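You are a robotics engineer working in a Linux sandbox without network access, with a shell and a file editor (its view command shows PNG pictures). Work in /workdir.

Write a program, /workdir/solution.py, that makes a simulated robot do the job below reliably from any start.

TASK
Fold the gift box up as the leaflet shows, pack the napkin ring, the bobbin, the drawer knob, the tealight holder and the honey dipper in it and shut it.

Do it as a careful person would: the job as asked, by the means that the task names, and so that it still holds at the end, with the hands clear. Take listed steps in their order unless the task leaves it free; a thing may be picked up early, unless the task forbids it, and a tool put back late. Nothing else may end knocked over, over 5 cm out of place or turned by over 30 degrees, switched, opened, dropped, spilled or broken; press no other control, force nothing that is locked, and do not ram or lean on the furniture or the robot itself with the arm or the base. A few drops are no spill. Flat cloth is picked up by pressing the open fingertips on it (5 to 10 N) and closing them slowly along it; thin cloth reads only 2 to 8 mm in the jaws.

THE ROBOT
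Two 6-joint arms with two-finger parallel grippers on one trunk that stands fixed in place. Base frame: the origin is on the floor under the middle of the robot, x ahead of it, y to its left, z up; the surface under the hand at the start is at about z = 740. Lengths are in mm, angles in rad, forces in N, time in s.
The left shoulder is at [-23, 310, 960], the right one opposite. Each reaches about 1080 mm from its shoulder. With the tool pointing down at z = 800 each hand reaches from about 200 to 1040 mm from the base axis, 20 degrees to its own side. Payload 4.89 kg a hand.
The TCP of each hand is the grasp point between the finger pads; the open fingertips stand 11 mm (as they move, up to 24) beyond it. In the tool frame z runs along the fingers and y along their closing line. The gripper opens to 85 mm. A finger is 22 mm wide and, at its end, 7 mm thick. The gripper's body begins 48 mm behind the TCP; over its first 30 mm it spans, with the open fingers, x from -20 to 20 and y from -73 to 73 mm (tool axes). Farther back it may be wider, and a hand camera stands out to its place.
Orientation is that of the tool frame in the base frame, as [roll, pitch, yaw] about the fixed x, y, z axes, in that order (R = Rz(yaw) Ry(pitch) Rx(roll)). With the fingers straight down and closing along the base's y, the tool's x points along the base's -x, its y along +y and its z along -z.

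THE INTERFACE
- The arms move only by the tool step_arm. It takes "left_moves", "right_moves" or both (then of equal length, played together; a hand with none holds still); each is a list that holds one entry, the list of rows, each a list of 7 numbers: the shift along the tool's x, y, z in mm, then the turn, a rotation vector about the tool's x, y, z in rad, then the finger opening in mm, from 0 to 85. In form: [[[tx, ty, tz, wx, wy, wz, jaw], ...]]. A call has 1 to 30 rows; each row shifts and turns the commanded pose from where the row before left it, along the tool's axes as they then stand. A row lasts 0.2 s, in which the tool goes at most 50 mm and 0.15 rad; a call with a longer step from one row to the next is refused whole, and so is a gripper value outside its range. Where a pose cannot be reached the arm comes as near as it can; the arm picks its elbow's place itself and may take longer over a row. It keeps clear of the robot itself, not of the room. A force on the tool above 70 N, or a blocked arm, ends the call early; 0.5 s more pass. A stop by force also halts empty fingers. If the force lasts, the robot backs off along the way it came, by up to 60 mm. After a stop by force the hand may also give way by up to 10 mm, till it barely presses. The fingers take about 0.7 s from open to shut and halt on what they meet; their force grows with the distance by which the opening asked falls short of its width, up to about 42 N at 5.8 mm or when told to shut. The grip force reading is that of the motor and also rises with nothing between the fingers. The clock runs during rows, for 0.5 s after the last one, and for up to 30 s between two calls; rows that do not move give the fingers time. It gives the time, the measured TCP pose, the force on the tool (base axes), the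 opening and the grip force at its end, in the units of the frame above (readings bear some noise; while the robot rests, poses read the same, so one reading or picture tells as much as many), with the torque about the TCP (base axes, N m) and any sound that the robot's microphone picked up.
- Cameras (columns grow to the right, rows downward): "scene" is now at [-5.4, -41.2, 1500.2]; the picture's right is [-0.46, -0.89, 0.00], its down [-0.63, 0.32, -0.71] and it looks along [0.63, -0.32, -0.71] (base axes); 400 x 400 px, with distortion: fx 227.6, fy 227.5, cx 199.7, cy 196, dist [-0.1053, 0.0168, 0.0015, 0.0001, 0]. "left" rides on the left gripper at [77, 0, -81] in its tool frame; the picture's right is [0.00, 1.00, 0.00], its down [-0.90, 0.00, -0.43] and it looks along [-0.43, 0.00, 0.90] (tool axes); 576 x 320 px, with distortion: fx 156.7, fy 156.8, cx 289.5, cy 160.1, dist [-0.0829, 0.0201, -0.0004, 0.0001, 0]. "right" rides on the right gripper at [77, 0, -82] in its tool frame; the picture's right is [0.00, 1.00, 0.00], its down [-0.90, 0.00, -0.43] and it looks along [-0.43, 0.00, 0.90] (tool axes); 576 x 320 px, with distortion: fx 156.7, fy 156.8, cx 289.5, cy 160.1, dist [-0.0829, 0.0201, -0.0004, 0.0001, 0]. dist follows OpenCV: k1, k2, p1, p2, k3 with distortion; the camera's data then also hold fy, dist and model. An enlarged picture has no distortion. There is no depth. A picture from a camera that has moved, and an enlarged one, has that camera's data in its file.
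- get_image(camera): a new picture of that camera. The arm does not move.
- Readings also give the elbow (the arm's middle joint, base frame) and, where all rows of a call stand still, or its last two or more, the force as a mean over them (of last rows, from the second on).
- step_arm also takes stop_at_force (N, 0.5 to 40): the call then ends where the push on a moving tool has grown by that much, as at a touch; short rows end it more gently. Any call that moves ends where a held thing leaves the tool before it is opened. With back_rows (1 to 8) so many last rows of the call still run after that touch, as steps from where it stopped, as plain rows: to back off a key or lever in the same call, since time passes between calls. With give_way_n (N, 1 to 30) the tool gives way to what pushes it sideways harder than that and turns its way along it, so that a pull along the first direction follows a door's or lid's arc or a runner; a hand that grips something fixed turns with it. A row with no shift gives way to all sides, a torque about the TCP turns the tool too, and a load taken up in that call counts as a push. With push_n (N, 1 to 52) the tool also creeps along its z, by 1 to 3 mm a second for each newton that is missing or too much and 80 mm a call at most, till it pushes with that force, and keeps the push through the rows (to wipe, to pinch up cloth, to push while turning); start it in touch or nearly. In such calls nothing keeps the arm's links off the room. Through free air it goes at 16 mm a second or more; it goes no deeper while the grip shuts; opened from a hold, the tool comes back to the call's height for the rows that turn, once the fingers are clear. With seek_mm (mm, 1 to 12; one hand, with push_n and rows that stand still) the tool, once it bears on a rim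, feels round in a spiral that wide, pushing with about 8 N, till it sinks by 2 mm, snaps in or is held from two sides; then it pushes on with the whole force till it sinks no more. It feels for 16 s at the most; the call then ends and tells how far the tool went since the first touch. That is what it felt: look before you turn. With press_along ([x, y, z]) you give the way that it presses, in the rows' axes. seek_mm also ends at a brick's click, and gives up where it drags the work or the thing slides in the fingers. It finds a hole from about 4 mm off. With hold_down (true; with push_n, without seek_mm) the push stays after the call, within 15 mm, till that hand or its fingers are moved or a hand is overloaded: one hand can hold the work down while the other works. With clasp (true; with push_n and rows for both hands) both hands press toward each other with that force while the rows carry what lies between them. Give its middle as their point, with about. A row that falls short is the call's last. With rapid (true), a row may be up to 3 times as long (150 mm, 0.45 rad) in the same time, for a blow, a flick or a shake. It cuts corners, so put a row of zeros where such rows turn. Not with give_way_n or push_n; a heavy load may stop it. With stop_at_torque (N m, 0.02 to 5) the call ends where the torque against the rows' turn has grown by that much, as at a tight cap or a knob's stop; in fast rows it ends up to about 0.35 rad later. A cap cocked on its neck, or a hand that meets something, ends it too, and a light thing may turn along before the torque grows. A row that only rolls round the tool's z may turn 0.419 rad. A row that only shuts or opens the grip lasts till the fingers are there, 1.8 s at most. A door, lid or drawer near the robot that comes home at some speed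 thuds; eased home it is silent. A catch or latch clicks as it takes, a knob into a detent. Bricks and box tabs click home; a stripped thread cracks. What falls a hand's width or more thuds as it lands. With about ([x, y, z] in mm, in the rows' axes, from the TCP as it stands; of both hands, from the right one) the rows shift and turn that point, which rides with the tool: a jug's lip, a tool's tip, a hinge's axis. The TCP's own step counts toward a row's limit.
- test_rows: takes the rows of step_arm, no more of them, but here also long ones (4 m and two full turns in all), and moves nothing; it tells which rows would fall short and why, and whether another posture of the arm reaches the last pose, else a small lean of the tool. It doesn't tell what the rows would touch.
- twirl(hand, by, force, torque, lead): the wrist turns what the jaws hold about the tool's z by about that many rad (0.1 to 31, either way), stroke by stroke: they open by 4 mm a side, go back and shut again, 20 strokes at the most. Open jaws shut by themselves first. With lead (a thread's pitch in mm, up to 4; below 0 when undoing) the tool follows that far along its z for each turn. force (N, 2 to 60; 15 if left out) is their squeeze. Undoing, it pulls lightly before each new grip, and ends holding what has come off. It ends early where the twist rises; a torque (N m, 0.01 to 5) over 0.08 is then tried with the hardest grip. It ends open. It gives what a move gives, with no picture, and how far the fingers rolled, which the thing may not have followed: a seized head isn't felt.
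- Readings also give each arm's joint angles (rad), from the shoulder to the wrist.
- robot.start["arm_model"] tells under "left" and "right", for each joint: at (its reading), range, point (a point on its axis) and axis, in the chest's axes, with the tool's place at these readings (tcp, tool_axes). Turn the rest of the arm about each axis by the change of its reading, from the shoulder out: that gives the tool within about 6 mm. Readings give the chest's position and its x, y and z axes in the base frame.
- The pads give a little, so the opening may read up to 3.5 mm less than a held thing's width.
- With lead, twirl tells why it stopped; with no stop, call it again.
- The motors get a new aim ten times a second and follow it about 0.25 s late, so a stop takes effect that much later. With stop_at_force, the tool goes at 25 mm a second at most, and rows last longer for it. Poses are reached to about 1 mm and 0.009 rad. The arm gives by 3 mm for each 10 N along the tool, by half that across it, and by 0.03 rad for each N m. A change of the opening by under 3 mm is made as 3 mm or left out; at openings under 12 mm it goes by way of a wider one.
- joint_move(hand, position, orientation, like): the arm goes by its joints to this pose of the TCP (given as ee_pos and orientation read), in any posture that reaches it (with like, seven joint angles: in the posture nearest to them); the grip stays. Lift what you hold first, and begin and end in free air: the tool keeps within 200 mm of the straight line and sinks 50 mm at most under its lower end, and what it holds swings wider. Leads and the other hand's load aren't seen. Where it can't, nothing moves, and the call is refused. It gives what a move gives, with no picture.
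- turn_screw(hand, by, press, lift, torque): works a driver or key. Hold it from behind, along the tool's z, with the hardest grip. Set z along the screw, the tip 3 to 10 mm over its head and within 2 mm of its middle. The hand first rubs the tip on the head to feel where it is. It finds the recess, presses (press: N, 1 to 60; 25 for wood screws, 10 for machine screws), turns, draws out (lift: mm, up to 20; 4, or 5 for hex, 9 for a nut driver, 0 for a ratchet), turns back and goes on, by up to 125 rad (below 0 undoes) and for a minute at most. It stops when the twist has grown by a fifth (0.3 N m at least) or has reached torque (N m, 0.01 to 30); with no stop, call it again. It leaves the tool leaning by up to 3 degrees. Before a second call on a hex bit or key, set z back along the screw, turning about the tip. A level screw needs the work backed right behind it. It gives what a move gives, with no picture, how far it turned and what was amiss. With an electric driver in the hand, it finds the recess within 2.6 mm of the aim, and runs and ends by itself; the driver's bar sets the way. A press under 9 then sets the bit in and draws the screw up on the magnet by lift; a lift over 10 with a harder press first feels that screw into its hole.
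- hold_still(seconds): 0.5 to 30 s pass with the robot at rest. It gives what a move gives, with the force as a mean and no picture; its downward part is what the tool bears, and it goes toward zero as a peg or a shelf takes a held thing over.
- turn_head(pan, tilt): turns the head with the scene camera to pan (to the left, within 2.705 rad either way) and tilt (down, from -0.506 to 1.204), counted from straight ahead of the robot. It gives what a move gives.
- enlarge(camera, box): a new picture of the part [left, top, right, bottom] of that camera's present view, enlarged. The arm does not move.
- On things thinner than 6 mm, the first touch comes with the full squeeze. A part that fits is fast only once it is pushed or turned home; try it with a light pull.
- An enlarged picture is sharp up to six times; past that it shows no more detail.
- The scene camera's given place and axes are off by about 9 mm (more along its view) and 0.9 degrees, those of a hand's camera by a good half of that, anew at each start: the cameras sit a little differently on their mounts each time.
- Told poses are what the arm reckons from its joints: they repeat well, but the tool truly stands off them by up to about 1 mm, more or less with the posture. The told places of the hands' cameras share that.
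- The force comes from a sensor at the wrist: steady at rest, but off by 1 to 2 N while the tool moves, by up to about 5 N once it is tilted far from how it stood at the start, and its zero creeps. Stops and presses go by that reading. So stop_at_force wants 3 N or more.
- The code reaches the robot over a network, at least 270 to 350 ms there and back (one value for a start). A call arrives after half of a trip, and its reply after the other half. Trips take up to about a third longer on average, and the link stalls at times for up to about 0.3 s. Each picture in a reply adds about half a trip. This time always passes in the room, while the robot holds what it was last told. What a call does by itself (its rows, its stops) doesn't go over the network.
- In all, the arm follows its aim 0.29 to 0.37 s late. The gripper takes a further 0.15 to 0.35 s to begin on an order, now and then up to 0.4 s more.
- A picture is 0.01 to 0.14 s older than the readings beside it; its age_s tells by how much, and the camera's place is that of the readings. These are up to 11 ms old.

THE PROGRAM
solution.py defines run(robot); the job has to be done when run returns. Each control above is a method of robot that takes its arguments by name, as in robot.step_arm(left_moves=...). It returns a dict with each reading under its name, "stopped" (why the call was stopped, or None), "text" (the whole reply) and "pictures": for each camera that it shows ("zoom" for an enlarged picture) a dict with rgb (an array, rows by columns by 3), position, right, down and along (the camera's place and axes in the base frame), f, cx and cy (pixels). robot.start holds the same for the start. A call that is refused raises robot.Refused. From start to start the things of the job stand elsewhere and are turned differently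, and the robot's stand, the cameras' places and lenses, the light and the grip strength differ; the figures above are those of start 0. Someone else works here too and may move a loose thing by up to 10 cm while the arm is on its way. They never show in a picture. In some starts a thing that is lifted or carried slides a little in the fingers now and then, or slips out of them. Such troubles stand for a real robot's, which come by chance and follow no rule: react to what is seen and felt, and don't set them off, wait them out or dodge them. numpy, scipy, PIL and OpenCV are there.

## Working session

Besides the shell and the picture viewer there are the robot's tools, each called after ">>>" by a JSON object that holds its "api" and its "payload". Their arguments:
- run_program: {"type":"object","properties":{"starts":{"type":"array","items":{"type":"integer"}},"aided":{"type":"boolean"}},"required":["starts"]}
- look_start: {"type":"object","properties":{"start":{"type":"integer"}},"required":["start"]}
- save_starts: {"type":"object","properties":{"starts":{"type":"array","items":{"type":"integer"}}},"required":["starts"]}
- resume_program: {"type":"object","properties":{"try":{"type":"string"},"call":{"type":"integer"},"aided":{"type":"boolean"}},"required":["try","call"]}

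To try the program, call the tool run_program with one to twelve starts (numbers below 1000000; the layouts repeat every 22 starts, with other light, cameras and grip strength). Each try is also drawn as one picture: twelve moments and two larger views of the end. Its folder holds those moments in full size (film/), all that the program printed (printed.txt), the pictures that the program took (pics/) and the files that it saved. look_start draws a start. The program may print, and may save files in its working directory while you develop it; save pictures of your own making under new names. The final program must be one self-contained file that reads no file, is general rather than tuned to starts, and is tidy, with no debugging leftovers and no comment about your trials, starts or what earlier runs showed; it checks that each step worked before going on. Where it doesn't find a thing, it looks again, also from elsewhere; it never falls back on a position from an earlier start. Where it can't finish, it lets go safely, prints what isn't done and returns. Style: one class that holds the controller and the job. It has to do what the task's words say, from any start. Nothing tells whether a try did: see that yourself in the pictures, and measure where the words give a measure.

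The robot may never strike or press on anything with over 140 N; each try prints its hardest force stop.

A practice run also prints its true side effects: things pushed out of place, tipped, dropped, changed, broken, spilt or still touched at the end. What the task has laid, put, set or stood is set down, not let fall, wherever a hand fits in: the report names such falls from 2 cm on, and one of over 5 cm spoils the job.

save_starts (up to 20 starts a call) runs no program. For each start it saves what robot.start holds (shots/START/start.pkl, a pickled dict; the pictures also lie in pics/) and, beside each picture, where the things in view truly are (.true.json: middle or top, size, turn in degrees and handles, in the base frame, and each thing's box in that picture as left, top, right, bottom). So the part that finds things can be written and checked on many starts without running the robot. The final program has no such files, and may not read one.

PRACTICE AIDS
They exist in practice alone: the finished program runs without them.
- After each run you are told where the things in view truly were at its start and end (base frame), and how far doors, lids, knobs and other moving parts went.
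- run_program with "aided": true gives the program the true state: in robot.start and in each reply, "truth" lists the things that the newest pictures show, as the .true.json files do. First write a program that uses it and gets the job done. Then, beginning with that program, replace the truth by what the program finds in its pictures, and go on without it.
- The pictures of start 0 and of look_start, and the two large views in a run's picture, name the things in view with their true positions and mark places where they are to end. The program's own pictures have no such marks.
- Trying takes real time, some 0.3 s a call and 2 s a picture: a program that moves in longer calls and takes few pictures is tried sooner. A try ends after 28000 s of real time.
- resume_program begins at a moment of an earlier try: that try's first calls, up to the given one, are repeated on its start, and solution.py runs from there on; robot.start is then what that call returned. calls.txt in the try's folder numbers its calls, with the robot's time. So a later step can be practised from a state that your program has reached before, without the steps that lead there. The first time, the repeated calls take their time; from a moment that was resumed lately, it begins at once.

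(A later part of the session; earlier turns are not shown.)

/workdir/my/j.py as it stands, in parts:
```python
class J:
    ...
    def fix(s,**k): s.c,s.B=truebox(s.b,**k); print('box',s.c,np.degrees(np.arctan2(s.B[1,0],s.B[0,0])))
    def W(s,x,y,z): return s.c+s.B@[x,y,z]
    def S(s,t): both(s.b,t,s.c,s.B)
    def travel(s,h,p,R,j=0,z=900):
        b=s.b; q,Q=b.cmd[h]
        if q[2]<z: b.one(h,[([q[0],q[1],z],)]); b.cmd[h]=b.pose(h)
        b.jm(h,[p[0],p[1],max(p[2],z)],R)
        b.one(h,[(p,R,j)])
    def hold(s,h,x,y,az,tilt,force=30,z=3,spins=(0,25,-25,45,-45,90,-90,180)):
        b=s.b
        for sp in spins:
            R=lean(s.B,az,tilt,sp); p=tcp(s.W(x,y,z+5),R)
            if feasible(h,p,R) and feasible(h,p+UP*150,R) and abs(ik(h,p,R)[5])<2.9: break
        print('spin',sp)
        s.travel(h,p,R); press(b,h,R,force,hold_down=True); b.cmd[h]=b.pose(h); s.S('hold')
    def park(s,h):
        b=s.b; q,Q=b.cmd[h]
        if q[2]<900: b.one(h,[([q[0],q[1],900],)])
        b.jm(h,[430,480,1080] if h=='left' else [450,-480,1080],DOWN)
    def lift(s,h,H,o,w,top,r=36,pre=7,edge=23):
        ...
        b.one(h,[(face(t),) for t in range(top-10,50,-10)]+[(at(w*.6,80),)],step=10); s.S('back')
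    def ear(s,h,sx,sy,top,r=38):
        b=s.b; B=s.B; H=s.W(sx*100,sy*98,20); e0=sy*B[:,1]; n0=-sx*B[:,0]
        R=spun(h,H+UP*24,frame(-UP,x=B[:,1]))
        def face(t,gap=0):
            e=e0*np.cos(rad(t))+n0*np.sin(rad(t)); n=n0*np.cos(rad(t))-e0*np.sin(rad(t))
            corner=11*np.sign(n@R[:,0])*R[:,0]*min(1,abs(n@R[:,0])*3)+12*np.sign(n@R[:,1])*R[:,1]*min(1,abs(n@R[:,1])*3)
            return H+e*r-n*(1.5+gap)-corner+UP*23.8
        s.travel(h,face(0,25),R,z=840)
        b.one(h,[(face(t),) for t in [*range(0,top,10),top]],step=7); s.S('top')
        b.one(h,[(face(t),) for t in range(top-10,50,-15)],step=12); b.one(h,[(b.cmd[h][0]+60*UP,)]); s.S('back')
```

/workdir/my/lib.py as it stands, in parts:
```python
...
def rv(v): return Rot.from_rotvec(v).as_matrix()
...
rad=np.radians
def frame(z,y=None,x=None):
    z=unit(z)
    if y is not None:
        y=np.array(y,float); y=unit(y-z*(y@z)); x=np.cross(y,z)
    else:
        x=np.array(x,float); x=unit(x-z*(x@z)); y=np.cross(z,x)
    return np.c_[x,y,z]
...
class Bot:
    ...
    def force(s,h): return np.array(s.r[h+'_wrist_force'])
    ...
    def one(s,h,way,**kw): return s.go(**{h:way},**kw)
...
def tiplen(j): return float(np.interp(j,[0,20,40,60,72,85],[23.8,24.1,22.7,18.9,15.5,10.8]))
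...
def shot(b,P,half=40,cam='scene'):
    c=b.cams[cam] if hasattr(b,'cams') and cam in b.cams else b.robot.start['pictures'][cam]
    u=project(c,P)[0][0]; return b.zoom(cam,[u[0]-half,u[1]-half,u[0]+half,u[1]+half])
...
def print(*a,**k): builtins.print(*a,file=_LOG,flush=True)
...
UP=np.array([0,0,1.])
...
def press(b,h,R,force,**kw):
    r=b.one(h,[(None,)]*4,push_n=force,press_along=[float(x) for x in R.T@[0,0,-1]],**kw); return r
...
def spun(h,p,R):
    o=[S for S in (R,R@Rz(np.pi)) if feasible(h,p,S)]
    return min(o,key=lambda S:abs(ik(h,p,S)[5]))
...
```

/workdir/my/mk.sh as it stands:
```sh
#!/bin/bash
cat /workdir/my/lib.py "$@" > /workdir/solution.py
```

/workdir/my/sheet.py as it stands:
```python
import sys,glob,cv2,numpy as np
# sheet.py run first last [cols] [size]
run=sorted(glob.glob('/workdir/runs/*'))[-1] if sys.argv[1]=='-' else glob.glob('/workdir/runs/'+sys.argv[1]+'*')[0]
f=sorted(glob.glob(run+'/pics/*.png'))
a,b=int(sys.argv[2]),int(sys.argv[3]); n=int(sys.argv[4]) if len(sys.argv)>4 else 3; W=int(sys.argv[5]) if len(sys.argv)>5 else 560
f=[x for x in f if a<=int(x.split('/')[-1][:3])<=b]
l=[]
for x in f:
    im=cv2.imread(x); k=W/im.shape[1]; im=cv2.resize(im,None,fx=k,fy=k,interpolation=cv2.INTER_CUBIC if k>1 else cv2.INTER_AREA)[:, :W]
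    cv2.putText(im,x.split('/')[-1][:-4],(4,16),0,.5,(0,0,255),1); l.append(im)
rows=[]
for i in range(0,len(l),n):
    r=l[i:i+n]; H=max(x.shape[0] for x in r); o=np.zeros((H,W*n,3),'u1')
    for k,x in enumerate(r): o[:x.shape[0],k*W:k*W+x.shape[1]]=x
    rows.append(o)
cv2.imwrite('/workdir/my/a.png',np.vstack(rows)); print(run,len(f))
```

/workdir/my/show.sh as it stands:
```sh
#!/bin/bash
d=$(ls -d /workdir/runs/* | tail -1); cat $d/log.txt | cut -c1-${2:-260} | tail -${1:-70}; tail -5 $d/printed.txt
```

```bash
cd /workdir; my/show.sh 60 300; python3 my/sheet.py - 1 999 3 520
```

```text
box [ 519. -108.  740.] -1.0
spin 0
hold L [ 0.1 73.7 27.9] F [-5.9  2.3 25.1] R [ -63.1 -373.   340.3] F [ 0.6  0.2 -0.5] box [0. 0. 1.] -1.0 0 {'right front ear': 70.7, 'right side': 67.6, 'left side': 73.2}
top L [ 0.6 73.6 27.9] F [-4.2  1.5 24.6] R [-68.1 -77.3  43.6] F [1.  0.  0.5] box [0. 0. 1.] -1.0 0 {'right front ear': 70.7, 'right side': 67.6, 'left side': 70.4, 'left front ear': 141.6}
back L [ 0.9 73.7 27.9] F [-3.6  1.4 24.2] R [ -79.1 -126.6  103.9] F [-0.   0.3  0.2] box [0. 0. 1.] -1.0 0 {'right front ear': 70.7, 'right side': 67.6, 'left side': 69.6, 'left front ear': 72.9}
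box [ 519. -108.  740.] -1.0
spin 0
hold L [-99.9 586.6 340.3] F [-0.   0.7  0.2] R [  0.2 -54.1  28.7] F [-4.9  2.1 23.9] box [0. 0. 1.] -1.0 0 {'right front ear': 70.7, 'right side': 67.6, 'left side': 69.6, 'left front ear': 72.8}
top L [69.5 75.2 44.1] F [-0.5  1.2 -0.2] R [  0.4 -54.2  28.7] F [-4.1  2.2 24.5] box [1. 0. 1.] -1.0 0 {'right front ear': 70.7, 'right side': 65.9, 'right back ear': 143.1, 'left side': 69.6, 'left front ear': 72.8}
back L [ 81.9 131.5 103.7] F [-0.9  0.6 -0.1] R [  0.4 -54.2  28.7] F [-4.3  2.5 24.2] box [1. 0. 1.] -1.0 0 {'right front ear': 70.7, 'right side': 61.1, 'right back ear': 74.1, 'left side': 69.6, 'left front ear': 72.8}
top L [-70.7  75.4  43.6] F [0.9 0.1 0. ] R [  0.6 -54.3  28.7] F [-4.6  2.7 24.5] box [1. 0. 1.] -1.0 0 {'right front ear': 70.7, 'left back ear': 144.7, 'right side': 61.1, 'right back ear': 74.1, 'left side': 68.0, 'left front ear': 72.8}
back L [-81.7 131.7 103.6] F [ 0.7  0.3 -0.5] R [  0.6 -54.3  28.7] F [-3.9  2.3 23.2] box [1. 0. 1.] -1.0 0 {'right front ear': 70.7, 'left back ear': 74.7, 'right side': 61.1, 'right back ear': 74.1, 'left side': 68.0, 'left front ear': 72.8}
box [ 520. -108.  740.] -1.0
spin 0
hold L [-0.  53.9 27.8] F [-7.7  4.1 34.8] R [ -64.3 -373.2  340.5] F [0.4 0.7 0.1] box [0. 0. 1.] -1.0 0 {'right front ear': 70.7, 'left back ear': 74.7, 'right side': 61.1, 'right back ear': 74.1, 'left side': 68.0, 'left front ear': 72.8}
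  stopped: stopped in row 5 (right hand): the force on the tool changed by as muc
z0 -1.8999999999999546
push L [ 1.2 55.1 27.9] F [-6.7 10.2 39.7] R [   0.3 -211.7   24.5] F [ -0.3 -23.4   2.4] box [1. 1. 1.] -1.0 0 {'right front ear': 70.7, 'left back ear': 74.6, 'right side': 61.1, 'right back ear': 74.0, 'left side': 68.0, 'left front ear': 72.8}
shift -0.27290475350523025 pre 8.476834978076226
t40 L [ 1.4 55.6 27.9] F [-6.  11.1 39.6] R [   0.5 -200.6   55.8] F [ -2.6 -19.3  10.7] box [1. 2. 1.] -1.0 0 {'right front ear': 70.7, 'left back ear': 74.6, 'wall top': 14.8, 'inner wall': 25.5, 'right side': 61.1, 'right back ear': 74.0, 'left side': 68.0, 'left front ear': 72.8}
rest L [ 1.6 55.5 27.9] F [-6.1 10.3 40.3] R [   0.1 -217.5   26.5] F [0.7 0.6 0.4] box [2. 1. 1.] -1.0 0 {'right front ear': 70.7, 'left back ear': 74.6, 'inner wall': 8.3, 'right side': 61.1, 'right back ear': 74.0, 'left side': 68.0, 'left front ear': 72.8}
t55 L [ 2.  55.7 27.8] F [-4.1  8.9 39.1] R [   0.3 -188.4   53. ] F [ 1.4 -5.1  2.2] box [2. 2. 1.] -1.0 0 {'right front ear': 70.6, 'left back ear': 74.6, 'wall top': 14.4, 'inner wall': 46.0, 'right side': 61.1, 'right back ear': 74.0, 'left side': 68.0, 'left front ear': 72.8}
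top L [ 2.1 55.7 27.8] F [-3.8  8.4 39.1] R [   0.  -127.2   40.7] F [ 0.5 -1.5  1.8] box [2. 2. 1.] -1.0 0 {'right front ear': 70.8, 'left back ear': 74.6, 'wall top': 10.2, 'inner wall': 152.0, 'right side': 61.1, 'right back ear': 74.0, 'left side': 68.0, 'left front ear': 75.3}
back L [ 2.3 55.5 27.8] F [-3.5  8.1 39. ] R [   0.5 -193.3  105. ] F [ 0.3 -0.2 -0.6] box [2. 2. 1.] -1.0 0 {'right front ear': 70.8, 'left back ear': 74.6, 'wall top': 1.4, 'inner wall': 79.4, 'right side': 55.3, 'right back ear': 74.0, 'left side': 67.8, 'left front ear': 72.9}
box [ 522.4 -106.6  740. ] -1.4239961493533095
/workdir/runs/025_start15 7
```

View /workdir/my/a.png

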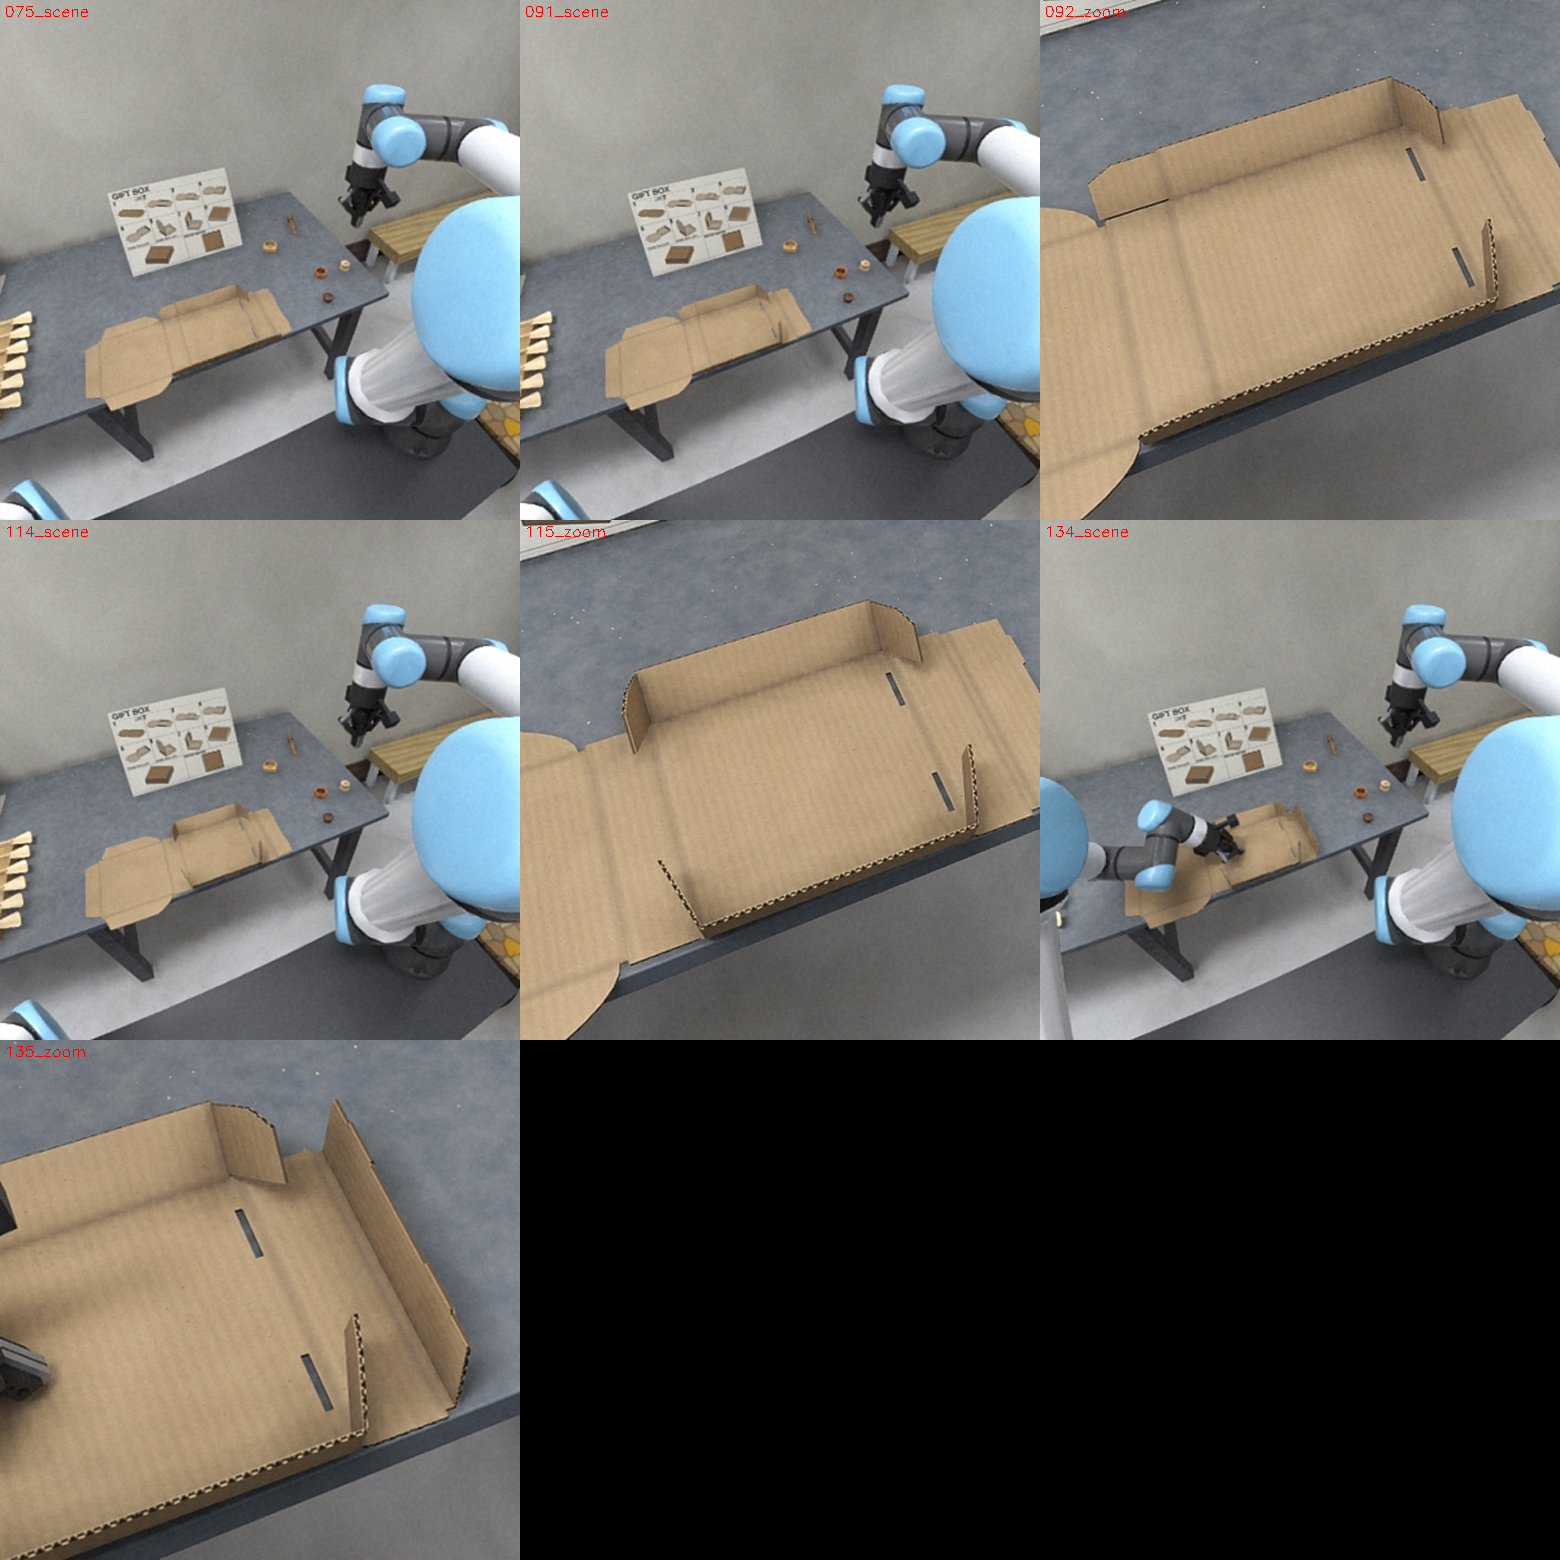

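View /workdir/runs/025_start15/film.png

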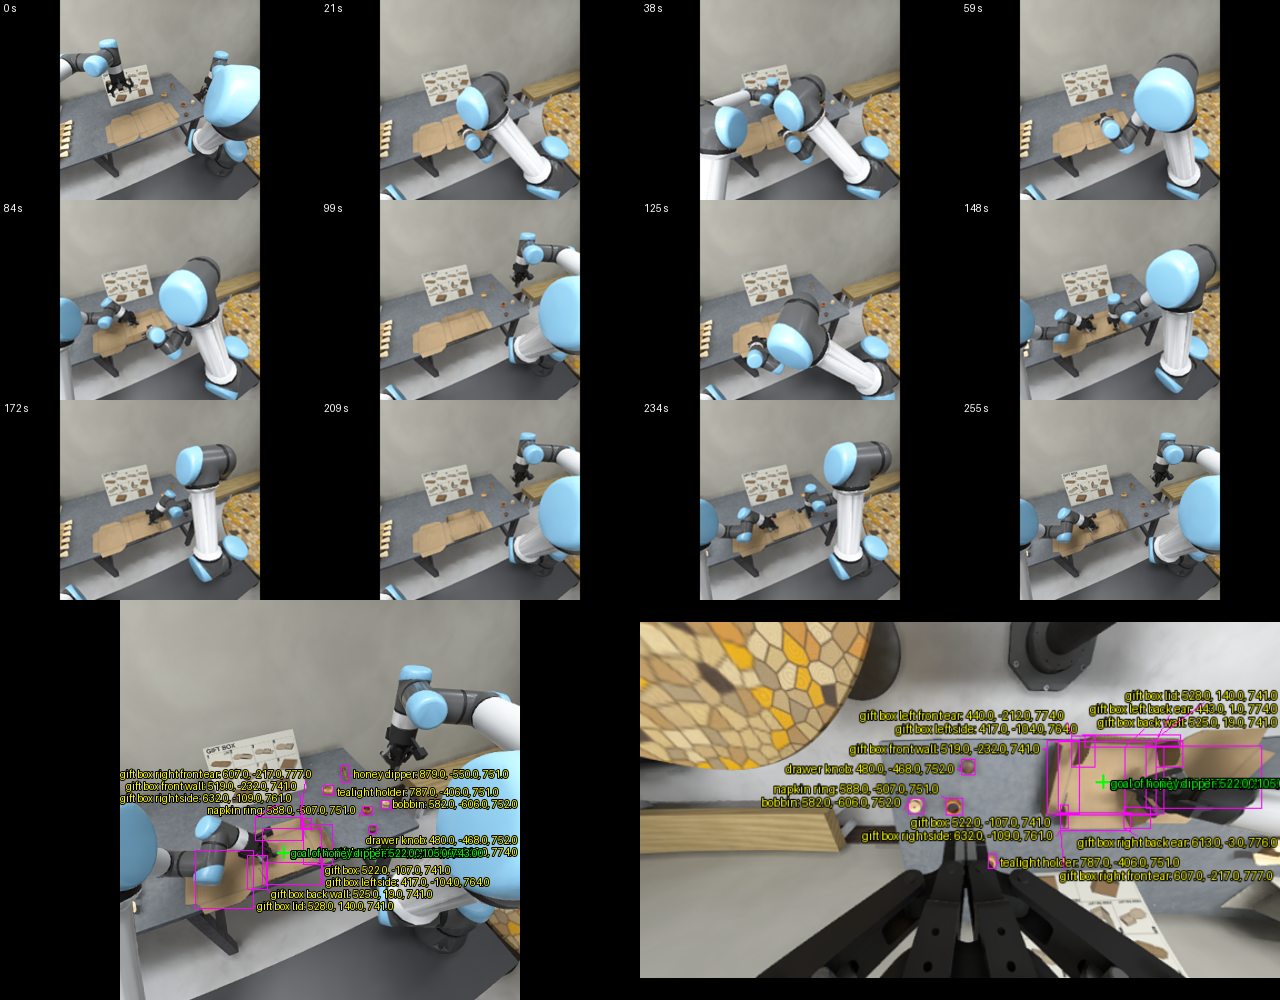

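```bash
cd /workdir/my; cat > e11.py <<'EOF'
def over(s,h,H,o,tops,r=38):
    b=s.b; R=spun(h,H+UP*24,frame(-UP,x=o))
    at=lambda x,z:H+o*(x+11)+UP*(z+23.8)
    face=lambda t:at(r*np.cos(rad(t))+1.5*np.sin(rad(t)),r*np.sin(rad(t))-1.5*np.cos(rad(t)))
    s.travel(h,face(60)+o*8,R,z=840)
    b.one(h,[(face(t),) for t in range(70,131,10)],step=8)
    for t in tops:
        b.one(h,[(face(t-5),),(face(t),)],step=4); s.S('t%d'%t)
        if b.force(h)[2]>40: break
    b.one(h,[(face(k),) for k in range(t-10,60,-10)]+[(at(20,80),)],step=10); s.S('back')
def run(robot):
    s=J(robot); b=s.b
    s.fix()
    s.hold('left',0,80,90,40,25)
    over(s,'right',s.W(96.5,-40,1.5),s.B[:,0],[140,150,160,170,180,190])
    over(s,'right',s.W(-96.5,-40,1.5),-s.B[:,0],[150,165,175])
    s.park('right'); s.fix(); shot(b,s.c,50); s.S('end')
EOF
./mk.sh j.py e11.py
```

```text
(no output)
```

>>> {"api": "resume_program", "payload": {"try": "024_start15", "call": 40, "aided": true}}

```text
start 15: the program ran to its end; ended at 147 s after 25 calls; force stops 0; side effects: gift box is still touched; picture: runs/026_start15/film.png
truly, at the start (base frame, mm): gift box middle [572.0, -210.0, 741.0], turned 2.0 degrees; napkin ring middle [588.0, -507.0, 751.0], turned -19.0 degrees; gift box inside top [572.0, -208.0, 743.0], turned 2.0 degrees; bobbin middle [582.0, -606.0, 752.0], turned -6.0 degrees; drawer knob middle [480.0, -468.0, 752.0], turned -158.0 degrees; tealight holder middle [787.0, -406.0, 751.0], turned -83.0 degrees; honey dipper middle [879.0, -550.0, 751.0], turned -16.0 degrees; gift box left front ear middle [457.0, -342.0, 741.0], turned to -0.0 degrees (shut 90.0, open 0.0); gift box back wall middle [567.0, -84.0, 741.0], turned to -0.0 degrees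 (shut 90.0, open 0.0); gift box lid middle [563.0, 36.0, 741.0], turned to 0.0 degrees (shut 90.0, open 0.0); gift box inner wall middle [579.0, -390.0, 741.0], turned to 0.0 degrees (shut 90.0, open 0.0); gift box left lid wing middle [452.0, 35.0, 741.0], turned to 0.0 degrees (shut 90.0, open 0.0); gift box left back ear middle [447.0, -90.0, 741.0], turned to 0.0 degrees (shut 90.0, open 0.0); gift box right lid wing middle [673.0, 44.0, 741.0], turned to 0.0 degrees (shut 90.0, open 0.0); gift box right back ear middle [688.0, -80.0, 741.0], turned to 0.0 degrees (shut 90.0, open 0.0); gift box wall top middle [578.0, -363.0, 741.0], turned to 0.0 degrees (shut 90.0, open 0.0)
truly, at the end (base frame, mm): gift box middle [520.0, -108.0, 741.0], turned -1.0 degrees; napkin ring middle [588.0, -507.0, 751.0], turned -19.0 degrees; gift box inside top [520.0, -106.0, 743.0], turned -1.0 degrees; bobbin middle [582.0, -606.0, 752.0], turned -6.0 degrees; drawer knob middle [480.0, -468.0, 752.0], turned -158.0 degrees; tealight holder middle [787.0, -406.0, 751.0], turned -83.0 degrees; honey dipper middle [879.0, -550.0, 751.0], turned -16.0 degrees; gift box back wall middle [523.0, 18.0, 741.0], turned to 0.0 degrees (shut 90.0, open 0.0); gift box right back ear middle [635.0, 8.0, 766.0], turned to -41.4 degrees (shut 90.0, open 0.0); gift box left back ear middle [409.0, 13.0, 765.0], turned to -38.2 degrees (shut 90.0, open 0.0); gift box right side middle [615.0, -110.0, 766.0], turned to 93.2 degrees (shut 90.0, open 0.0); gift box left side middle [423.0, -107.0, 766.0], turned to 89.0 degrees (shut 90.0, open 0.0); gift box lid middle [525.0, 138.0, 741.0], turned to -0.0 degrees (shut 90.0, open 0.0); gift box right lid wing middle [635.0, 139.0, 742.0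], turned to 0.1 degrees (shut 90.0, open 0.0); gift box left lid wing middle [414.0, 143.0, 742.0], turned to 0.0 degrees (shut 90.0, open 0.0); gift box front wall middle [518.0, -234.0, 742.0], turned to 0.0 degrees (shut 90.0, open 0.0)
truly, parts that move: gift box left front ear turns from 90 (shut) to 0 (open) degrees: -0 at the start, -78.3 to -0 on the way, -38.2 at the end; gift box back wall turns from 90 (shut) to 0 (open) degrees: -0 at the start, -0 to -0 on the way, 0 at the end; gift box lid turns from 90 (shut) to 0 (open) degrees: 0 at the start, 0 to 0 on the way, -0 at the end; gift box inner wall turns from 90 (shut) to 0 (open) degrees: 0 at the start, 0 to 0 on the way, -0 at the end; gift box left lid wing turns from 90 (shut) to 0 (open) degrees: 0 at the start, 0 to 0 on the way, 0 at the end; gift box left back ear turns from 90 (shut) to 0 (open) degrees: 0 at the start, -78.3 to 0 on the way, -38.2 at the end; gift box right lid wing turns from 90 (shut) to 0 (open) degrees: 0 at the start, 0 to 0.1 on the way, 0.1 at the end; gift box right back ear turns from 90 (shut) to 0 (open) degrees: 0 at the start, -78.9 to 0 on the way, -41.4 at the end
```

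```bash
cd /workdir; my/show.sh 60 300; python3 my/sheet.py - 1 999 3 520
```

```text
box [ 519. -108.  740.] -1.0
spin 0
hold L [ 0.  95.2 27.4] F [-5.   1.6 24.6] R [ -62.5 -372.7  339.6] F [1.  0.2 0. ] box [0. 0. 1.] -1.0 0 {'right side': 71.1, 'left side': 73.2}
t140 L [ 0.4 95.2 27.4] F [-3.7  1.3 24.9] R [ 81.2 -40.5  53.2] F [4.  1.1 5. ] box [0. 0. 1.] -1.0 0 {'right back ear': -1.9, 'right side': 135.5, 'left side': 73.2, 'right front ear': -1.9}
t150 L [ 0.4 95.2 27.4] F [-3.7  1.5 25.2] R [ 78.8 -40.5  50.8] F [6.5 1.3 9.2] box [0. 0. 1.] -1.0 0 {'right back ear': -10.7, 'right side': 140.5, 'left side': 73.2, 'right front ear': -10.7}
t160 L [ 0.4 95.2 27.4] F [-3.5  1.3 24.5] R [ 76.2 -40.6  47.7] F [ 5.5  0.7 15.1] box [0. 0. 1.] -1.0 0 {'right back ear': -24.6, 'right side': 146.0, 'left side': 73.2, 'right front ear': -24.7}
t170 L [ 0.4 95.2 27.4] F [-2.8  1.3 24.2] R [ 73.3 -40.4  42.8] F [ 2.2 -0.8 19.9] box [0. 0. 1.] -1.0 0 {'right back ear': -54.2, 'right side': 154.7, 'left side': 73.2, 'right front ear': -54.3}
t180 L [ 0.4 95.2 27.4] F [-2.5  0.9 23.5] R [ 71.8 -40.8  38.7] F [-0.6  0.1 29.6] box [0. 0. 1.] -1.0 0 {'right back ear': -78.9, 'right side': 161.3, 'left side': 73.2, 'right front ear': -78.9}
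t190 L [ 0.4 95.2 27.4] F [-1.7  0.7 23.3] R [ 71.8 -40.6  38.2] F [-4.4 -3.3 41.2] box [0. 0. 1.] -1.0 0 {'right back ear': -78.9, 'right side': 161.9, 'left side': 73.2, 'right front ear': -78.9}
back L [ 0.7 95.5 27.4] F [-2.8  0.5 25.2] R [127.3 -40.6 105.6] F [ 0.9  0.9 -0.1] box [0. 0. 1.] -1.0 0 {'right back ear': -41.4, 'right side': 93.2, 'left side': 73.2, 'right front ear': -41.4}
t150 L [ 1.1 95.6 27.4] F [-0.8  0.2 24. ] R [-77.4 -39.9  49.1] F [-9.9 -0.9 10.8] box [1. 0. 1.] -1.0 0 {'left front ear': -15.4, 'right back ear': -41.4, 'left back ear': -15.4, 'right side': 93.2, 'left side': 142.7, 'right front ear': -41.4}
t165 L [ 1.2 95.7 27.3] F [-1.1  2.3 26. ] R [-73.6 -40.   43.7] F [-11.   -1.4  19. ] box [1. 0. 1.] -1.0 0 {'left front ear': -45.2, 'right back ear': -41.4, 'left back ear': -45.2, 'right side': 93.2, 'left side': 152.2, 'right front ear': -41.4}
t175 L [ 1.3 95.7 27.3] F [-0.6  2.4 25.7] R [-71.1 -39.9  38.5] F [-11.   -2.7  21.4] box [1. 0. 1.] -1.0 0 {'left front ear': -78.3, 'right back ear': -41.4, 'left back ear': -78.3, 'right side': 93.2, 'left side': 161.1, 'right front ear': -41.4}
back L [ 1.5 95.6 27.3] F [-1.3  2.3 24.3] R [-128.5  -40.1  105.2] F [0.1 0.6 0.2] box [1. 0. 1.] -1.0 0 {'left front ear': -38.2, 'right back ear': -41.4, 'left back ear': -38.2, 'right side': 93.2, 'left side': 89.0, 'right front ear': -41.4}
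box [ 520.5 -108.3  740. ] -0.994458809360053
end L [ 0.1 95.9 27.3] F [-1.8  3.  24.8] R [ -64.2 -373.3  339.7] F [0.2 0.7 0.3] box [-0.5  0.3  1. ] -1.0 0 {'left front ear': -38.2, 'right back ear': -41.4, 'left back ear': -38.2, 'right side': 93.2, 'left side': 89.0, 'right front ear': -41.4}
/workdir/runs/026_start15 3
```

```bash
cd /workdir/my; python3 - <<'EOF'
s=open('j.py').read()
s=s.replace("def ear(s,h,sx,sy,top,r=38):","def ear(s,h,sx,sy,top,r=38,t0=-55):")
s=s.replace("s.travel(h,face(0,25),R,z=840)\n        b.one(h,[(face(t),) for t in [*range(0,top,10),top]],step=7)","s.travel(h,face(t0,6),R,z=840)\n        b.one(h,[(face(t),) for t in [*range(t0,top,15),top]],step=12)")
s=s.replace("H=s.W(sx*100,sy*98,20)","H=s.W(sx*96.5,sy*98,20)")
s+='''
    def pinchlift(s,h,top=55):
        b=s.b; o=-s.B[:,1]; H=s.W(0,-101.7,1.5)
        R0=spun(h,H+UP*50,frame(-UP,y=o))
        def at(t,ln):
            T=rv(s.B[:,0]*rad(-ln)); apex=H+54.5*(o*np.cos(rad(t))+UP*np.sin(rad(t)))
            return apex+T@UP*(10+23.8),T@R0
        p,R=at(0,0); s.travel(h,p+o*3+UP*60,R,44,z=840); b.one(h,[(p+o*3,),(p,R,0),(None,),(None,),(None,)],step=15); s.S('pinch')
        b.one(h,[at(t,t*.3) for t in range(5,top+1,5)],step=10); s.S('up')
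        b.one(h,[at(t,t*.3) for t in range(top-10,24,-10)],step=10)
        p,R=b.cmd[h]; b.one(h,[(p,R,40),(None,),(None,),(p-R[:,2]*60,)],step=20); s.S('off')
    def straddle(s,h):
        b=s.b; n=s.B[:,1]; H=s.W(0,-101.7,0)
        sg=np.sign(spun(h,H+UP*50,frame(-UP,y=n))[:,1]@n)
        def pose(u,z,phi,j):
            c=n*np.cos(rad(phi))+UP*np.sin(rad(phi)); zz=n*np.sin(rad(phi))-UP*np.cos(rad(phi))
            return H+n*u+UP*z+c*j/2-zz*tiplen(j),frame(zz,y=sg*c),j
        p,R,j=pose(-70,9,35,85); s.travel(h,p+UP*70,R,j,z=860); b.one(h,[(p,)],step=20); s.S('set')
        b.one(h,[pose(-45,9,35,85),pose(-36,14,35,85),pose(-24,24,35,85),pose(-12,31,35,85),pose(-1,33,35,85)],step=6); s.S('wall')
        shot(b,s.W(0,-100,20),25)
        def roll(a,r=38):
            phi=min(35,max(0,33*(1-a/80))); u=4+r*np.cos(rad(a))+1.5*np.sin(rad(a)); z=51-r*np.sin(rad(a))+1.5*np.cos(rad(a))
            j=(u+1)/np.cos(rad(phi)); return pose(-1,z-j*np.sin(rad(phi)),phi,j)
        b.one(h,[pose(-1,36,35,70),pose(-1,38,35,55),roll(-15)],step=4); s.S('on')
        for A in([-5,5,15],[25,35,45],[55,65,72],[80]):
            b.one(h,[roll(a) for a in A],step=4); s.S('roll%d'%A[-1]); print(b.r[h+'_opening'],b.r[h+'_finger_force'])
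        p,R,j=pose(-1.5,13,0,9.5); b.one(h,[(p,R,7),(None,),(None,)]); s.S('squeeze'); print(b.r[h+'_opening'],b.r[h+'_finger_force'])
        b.one(h,[(p-UP*5,R,7),(None,)],step=2); s.S('down')
        b.one(h,[(p,R,30),(None,),(None,)]); s.S('open')
        b.one(h,[(p+UP*70,R,30)]); s.S('off')
'''
open('j.py','w').write(s)
EOF
cat > e12.py <<'EOF'
def run(robot):
    s=J(robot); b=s.b
    s.fix()
    s.ear('right',1,-1,150); s.ear('right',-1,-1,150)
    press(b,'left',b.cmd['left'][1],40,hold_down=True); b.cmd['left']=b.pose('left')
    s.lift('right',s.W(0,-152,1.5),-s.B[:,1],51,160,r=38)
    s.c=s.c+s.B[:,1]*1
    s.pinchlift('right')
    s.straddle('right')
    s.park('right'); s.fix(); shot(b,s.W(0,-100,0),35)
EOF
./mk.sh j.py e12.py; tail -3 ../runs/026_start15/calls.txt
```

```text
63 145.6 s joint_move
64 145.9 s get_image
65 146.5 s enlarge
```

>>> {"api": "resume_program", "payload": {"try": "026_start15", "call": 63, "aided": true}}

```text
start 15: the program ran to its end; ended at 253 s after 48 calls; force stops 0; side effects: gift box is still touched; picture: runs/027_start15/film.png
truly, at the start (base frame, mm): gift box middle [572.0, -210.0, 741.0], turned 2.0 degrees; napkin ring middle [588.0, -507.0, 751.0], turned -19.0 degrees; gift box inside top [572.0, -208.0, 743.0], turned 2.0 degrees; bobbin middle [582.0, -606.0, 752.0], turned -6.0 degrees; drawer knob middle [480.0, -468.0, 752.0], turned -158.0 degrees; tealight holder middle [787.0, -406.0, 751.0], turned -83.0 degrees; honey dipper middle [879.0, -550.0, 751.0], turned -16.0 degrees; gift box left front ear middle [457.0, -342.0, 741.0], turned to -0.0 degrees (shut 90.0, open 0.0); gift box back wall middle [567.0, -84.0, 741.0], turned to -0.0 degrees (shut 90.0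, open 0.0); gift box lid middle [563.0, 36.0, 741.0], turned to 0.0 degrees (shut 90.0, open 0.0); gift box inner wall middle [579.0, -390.0, 741.0], turned to 0.0 degrees (shut 90.0, open 0.0); gift box left lid wing middle [452.0, 35.0, 741.0], turned to 0.0 degrees (shut 90.0, open 0.0); gift box left back ear middle [447.0, -90.0, 741.0], turned to 0.0 degrees (shut 90.0, open 0.0); gift box right lid wing middle [673.0, 44.0, 741.0], turned to 0.0 degrees (shut 90.0, open 0.0); gift box right back ear middle [688.0, -80.0, 741.0], turned to 0.0 degrees (shut 90.0, open 0.0); gift box wall top middle [578.0, -363.0, 741.0], turned to 0.0 degrees (shut 90.0, open 0.0)
truly, at the end (base frame, mm): gift box middle [521.0, -107.0, 741.0], turned -1.0 degrees; napkin ring middle [588.0, -507.0, 751.0], turned -19.0 degrees; gift box inside top [521.0, -106.0, 743.0], turned -1.0 degrees; bobbin middle [582.0, -606.0, 752.0], turned -6.0 degrees; drawer knob middle [480.0, -468.0, 752.0], turned -158.0 degrees; tealight holder middle [787.0, -406.0, 751.0], turned -83.0 degrees; honey dipper middle [879.0, -550.0, 751.0], turned -16.0 degrees; gift box back wall middle [524.0, 18.0, 742.0], turned to 0.1 degrees (shut 90.0, open 0.0); gift box right back ear middle [639.0, 9.0, 765.0], turned to -41.4 degrees (shut 90.0, open 0.0); gift box left back ear middle [410.0, 14.0, 765.0], turned to -38.2 degrees (shut 90.0, open 0.0); gift box right side middle [619.0, -109.0, 766.0], turned to 87.8 degrees (shut 90.0, open 0.0); gift box left side middle [424.0, -105.0, 766.0], turned to 87.8 degrees (shut 90.0, open 0.0); gift box lid middle [526.0, 139.0, 742.0], turned to -0.1 degrees (shut 90.0, open 0.0); gift box right lid wing middle [637.0, 140.0, 742.0], turned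 to 0.1 degrees (shut 90.0, open 0.0); gift box left lid wing middle [415.0, 144.0, 742.0], turned to 0.0 degrees (shut 90.0, open 0.0); gift box right front ear middle [588.0, -209.0, 767.0], turned to 85.5 degrees (shut 90.0, open 0.0)
truly, parts that move: gift box left front ear turns from 90 (shut) to 0 (open) degrees: -0 at the start, -78.3 to 143.9 on the way, 85.5 at the end; gift box back wall turns from 90 (shut) to 0 (open) degrees: -0 at the start, -0 to 0.1 on the way, 0.1 at the end; gift box lid turns from 90 (shut) to 0 (open) degrees: 0 at the start, -0.1 to 0 on the way, -0.1 at the end; gift box inner wall turns from 90 (shut) to 0 (open) degrees: 0 at the start, 0 to 148.9 on the way, 77.8 at the end; gift box left lid wing turns from 90 (shut) to 0 (open) degrees: 0 at the start, 0 to 0 on the way, 0 at the end; gift box left back ear turns from 90 (shut) to 0 (open) degrees: 0 at the start, -78.3 to 0 on the way, -38.2 at the end; gift box right lid wing turns from 90 (shut) to 0 (open) degrees: 0 at the start, 0 to 0.1 on the way, 0.1 at the end; gift box right back ear turns from 90 (shut) to 0 (open) degrees: 0 at the start, -78.9 to 0 on the way, -41.4 at the end
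```

```bash
cd /workdir; my/show.sh 60 330 | sed "s/'//g"; python3 my/sheet.py - 1 999 3 520
```

```text
box [ 520.5 -108.3  740. ] -0.994458809360053
top L [ 0.1 95.6 27.4] F [-1.2  1.9 24.5] R [ 63.5 -77.5  43.9] F [ 0.1 -0.7 -0.1] box [-0.5  0.3  1. ] -1.0 0 {right back ear: -41.4, left back ear: -38.2, right side: 88.4, left side: 89.0, right front ear: 145.2}
back L [ 0.1 95.5 27.4] F [-0.5  2.2 24. ] R [  74.3 -126.7  104.1] F [ 0.4  0.3 -0.3] box [-0.5  0.3  1. ] -1.0 0 {right back ear: -41.4, left back ear: -38.2, right side: 87.1, left side: 89.0, right front ear: 75.2}
top L [ 0.1 95.6 27.3] F [ 0.6  0.9 26.1] R [-63.8 -77.1  44.2] F [ 0.4 -0.3  0.2] box [-0.5  0.3  1. ] -1.0 0 {right back ear: -41.4, left back ear: -38.2, right side: 87.1, left side: 85.4, right front ear: 75.2, left front ear: 143.9}
back L [ 0.1 95.6 27.4] F [ 1.3  0.9 23. ] R [ -74.8 -126.5  103.7] F [ 0.6  0.  -0.2] box [-0.5  0.3  1. ] -1.0 0 {right back ear: -41.4, left back ear: -38.2, right side: 87.1, left side: 85.3, right front ear: 75.2, left front ear: 74.3}
  stopped: stopped in row 5 (right hand): the force on the tool changed by as muc
z0 -1.9999999999999774
push L [ 0.5 96.8 27.2] F [-2.2  5.1 41.1] R [  -0.1 -211.8   24.3] F [  0.8 -21.4   2.4] box [0.5 1.3 1. ] -1.0 0 {right back ear: -41.4, left back ear: -38.2, right side: 87.1, left side: 85.3, right front ear: 75.1, left front ear: 74.3}
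shift -0.17918079306384982 pre 8.681818345959918
t40 L [ 0.7 98.1 27.1] F [-2.   8.  40.6] R [   0.3 -200.6   55.2] F [ -0.3 -18.2   7.9] box [0.5 2.3 1. ] -1.0 0 {right back ear: -41.4, left back ear: -38.2, right side: 87.1, left side: 85.3, right front ear: 75.1, wall top: 15.1, inner wall: 24.2, left front ear: 74.2}
rest L [ 0.7 98.1 27.1] F [-2.4  7.1 41.3] R [  -0.5 -217.2   26.4] F [0.5 0.3 0.4] box [0.5 2.3 1. ] -1.0 0 {right back ear: -41.4, left back ear: -38.2, right side: 87.1, left side: 85.3, right front ear: 75.1, wall top: 1.4, inner wall: 7.7, left front ear: 74.2}
t55 L [ 0.9 98.3 27.1] F [-1.6  7.7 40.6] R [   0.1 -189.    53.2] F [ 0.9 -5.6  2. ] box [0.5 2.3 1. ] -1.0 0 {right back ear: -41.4, left back ear: -38.2, right side: 87.1, left side: 85.3, front wall: 2.1, right front ear: 75.1, wall top: 15.3, inner wall: 42.4, left front ear: 74.2}
top L [ 0.9 98.2 27.1] F [-1.3  7.8 40.7] R [   0.2 -127.7   40.8] F [ 1.3 -2.3  2.3] box [0.5 2.3 1. ] -1.0 0 {right back ear: -41.4, left back ear: -38.2, right side: 87.1, left side: 85.3, right front ear: 81.0, wall top: 13.3, inner wall: 148.9, left front ear: 81.0}
back L [ 1.  98.  27.1] F [-1.   6.7 40.3] R [  -0.5 -193.8  105.5] F [1.2 0.1 0.2] box [0.5 2.3 1. ] -1.0 0 {right back ear: -41.4, left back ear: -38.2, right side: 87.1, left side: 85.3, right front ear: 81.0, wall top: 4.4, inner wall: 77.0, left front ear: 74.3}
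pinch L [ 1.  96.5 27. ] F [-0.8  5.3 40.8] R [  -0.2 -155.8   35.8] F [1.8 1.8 0.7] box [0.5 0.3 1. ] -1.0 0 {right back ear: -41.4, left back ear: -38.2, right side: 87.1, left side: 85.3, right front ear: 75.2, wall top: 4.8, inner wall: 85.0, left front ear: 74.3}
up L [ 1.  96.4 27. ] F [-0.7  5.  40.5] R [  -0.5 -124.    77.7] F [ 2.4 -4.5 -1.8] box [0.5 0.3 1. ] -1.0 0 {right back ear: -41.4, left back ear: -38.2, right side: 82.7, left side: 85.3, front wall: 52.9, right front ear: 82.0, wall top: 3.8, inner wall: 50.0, left front ear: 80.2}
off L [ 1.  96.2 27. ] F [-0.1  4.7 40.2] R [  -0.5 -139.2  117.8] F [ 0.3  0.1 -0.3] box [0.5 0.3 1. ] -1.0 0 {right back ear: -41.4, left back ear: -38.2, right side: 82.7, left side: 85.3, front wall: 23.8, right front ear: 75.1, wall top: 3.8, inner wall: 69.1, left front ear: 74.3}
set L [ 1.  96.1 27. ] F [-0.9  4.7 41.4] R [  -0.1 -142.7   42.8] F [1.  1.7 0.4] box [0.5 0.3 1. ] -1.0 0 {right back ear: -41.4, left back ear: -38.2, right side: 82.7, left side: 85.3, front wall: 23.8, right front ear: 75.1, wall top: 3.8, inner wall: 69.1, left front ear: 74.3}
wall L [ 1.  96.1 27. ] F [-0.4  4.1 40.4] R [  0.  -75.1  67.2] F [ 0.6 -2.7  1.2] box [0.5 0.3 1. ] -1.0 0 {right back ear: -41.4, left back ear: -38.2, right side: 82.7, left side: 79.0, front wall: 86.2, right front ear: 88.9, wall top: 3.8, inner wall: 69.1, left front ear: 88.7}
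  stopped: stopped in row 8 (right hand): the held thing left the tool; the comma
on L [ 1.  96.1 27. ] F [ 0.   4.7 40.2] R [  0.2 -93.8  66.4] F [ 1.3 -0.5  1.5] box [0.5 0.3 1. ] -1.0 0 {right back ear: -41.4, left back ear: -38.2, right side: 83.3, left side: 79.0, front wall: 88.5, right front ear: 89.4, wall top: 3.6, inner wall: 78.4, left front ear: 89.2}
roll15 L [ 1.  96.1 27. ] F [ 0.   4.2 40.4] R [ -0.3 -91.4  51.5] F [-0.4  1.8  3. ] box [0.5 0.3 1. ] -1.0 0 {right back ear: -41.4, left back ear: -38.2, right side: 83.3, left side: 82.0, front wall: 86.8, right front ear: 89.1, wall top: 6.5, inner wall: 104.4, left front ear: 89.0}
47.6 1.6
roll45 L [ 1.  96.1 27. ] F [ 0.1  3.5 40.4] R [  0.4 -91.2  46.8] F [-1.9  1.5  8.8] box [0.5 0.3 1. ] -1.0 0 {right back ear: -41.4, left back ear: -38.2, right side: 83.3, left side: 83.9, front wall: 89.8, right front ear: 89.6, wall top: 13.3, inner wall: 117.8, left front ear: 89.6}
35.2 2.8
  stopped: stopped in row 2 (right hand): the held thing left the tool; the comma
roll72 L [ 1.  96.1 27. ] F [-0.1  3.2 40.5] R [  0.3 -91.4  45.8] F [-1.8 -4.   3.6] box [0.5 0.3 1. ] -1.0 0 {right back ear: -41.4, left back ear: -38.2, right side: 83.3, left side: 84.8, front wall: 89.7, right front ear: 89.6, wall top: 20.6, inner wall: 119.9, left front ear: 89.6}
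30.4 22.8
roll80 L [ 1. 96. 27.] F [ 0.4  3.4 40.1] R [  0.  -92.9  42.8] F [-3.1  6.2 12.4] box [0.5 0.3 1. ] -1.0 0 {right back ear: -41.4, left back ear: -38.2, right side: 83.3, left side: 86.4, front wall: 90.0, right front ear: 89.6, wall top: 34.9, inner wall: 122.9, left front ear: 89.6}
20.8 18.5
squeeze L [ 1. 96. 27.] F [ 0.5  3.7 40.3] R [  0.3 -97.7  38.2] F [-0.4  0.4  4.9] box [0.5 0.3 1. ] -1.0 0 {right back ear: -41.4, left back ear: -38.2, right side: 87.5, left side: 86.4, front wall: 90.6, right front ear: 90.0, wall top: 55.2, inner wall: 122.0, left front ear: 90.0}
10.4 10.2
down L [ 1. 96. 27.] F [ 0.5  3.5 40.1] R [  0.7 -98.4  35.2] F [ 0.  -0.3  9.2] box [0.5 0.3 1. ] -1.0 0 {right back ear: -41.4, left back ear: -38.2, right side: 87.7, left side: 86.4, front wall: 90.5, right front ear: 90.0, wall top: 59.0, inner wall: 120.3, left front ear: 90.0}
open L [ 1. 96. 27.] F [ 0.2  3.5 40.6] R [  0.3 -97.2  36.8] F [1.4 1.4 0.9] box [0.5 0.3 1. ] -1.0 0 {right back ear: -41.4, left back ear: -38.2, right side: 87.8, left side: 86.4, front wall: 89.5, right front ear: 89.6, wall top: 44.0, inner wall: 117.3, left front ear: 89.6}
off L [ 1.1 96.  27. ] F [-1.4  4.7 40.1] R [  0.  -98.6 105.9] F [0.1 0.8 0. ] box [0.5 0.3 1. ] -1.0 0 {right back ear: -41.4, left back ear: -38.2, right side: 87.8, left side: 86.4, front wall: 50.9, right front ear: 85.5, wall top: 29.0, inner wall: 78.0, left front ear: 85.5}
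box [ 521.2 -107.3  740. ] -1.1250333821139797
/workdir/runs/027_start15 4
```

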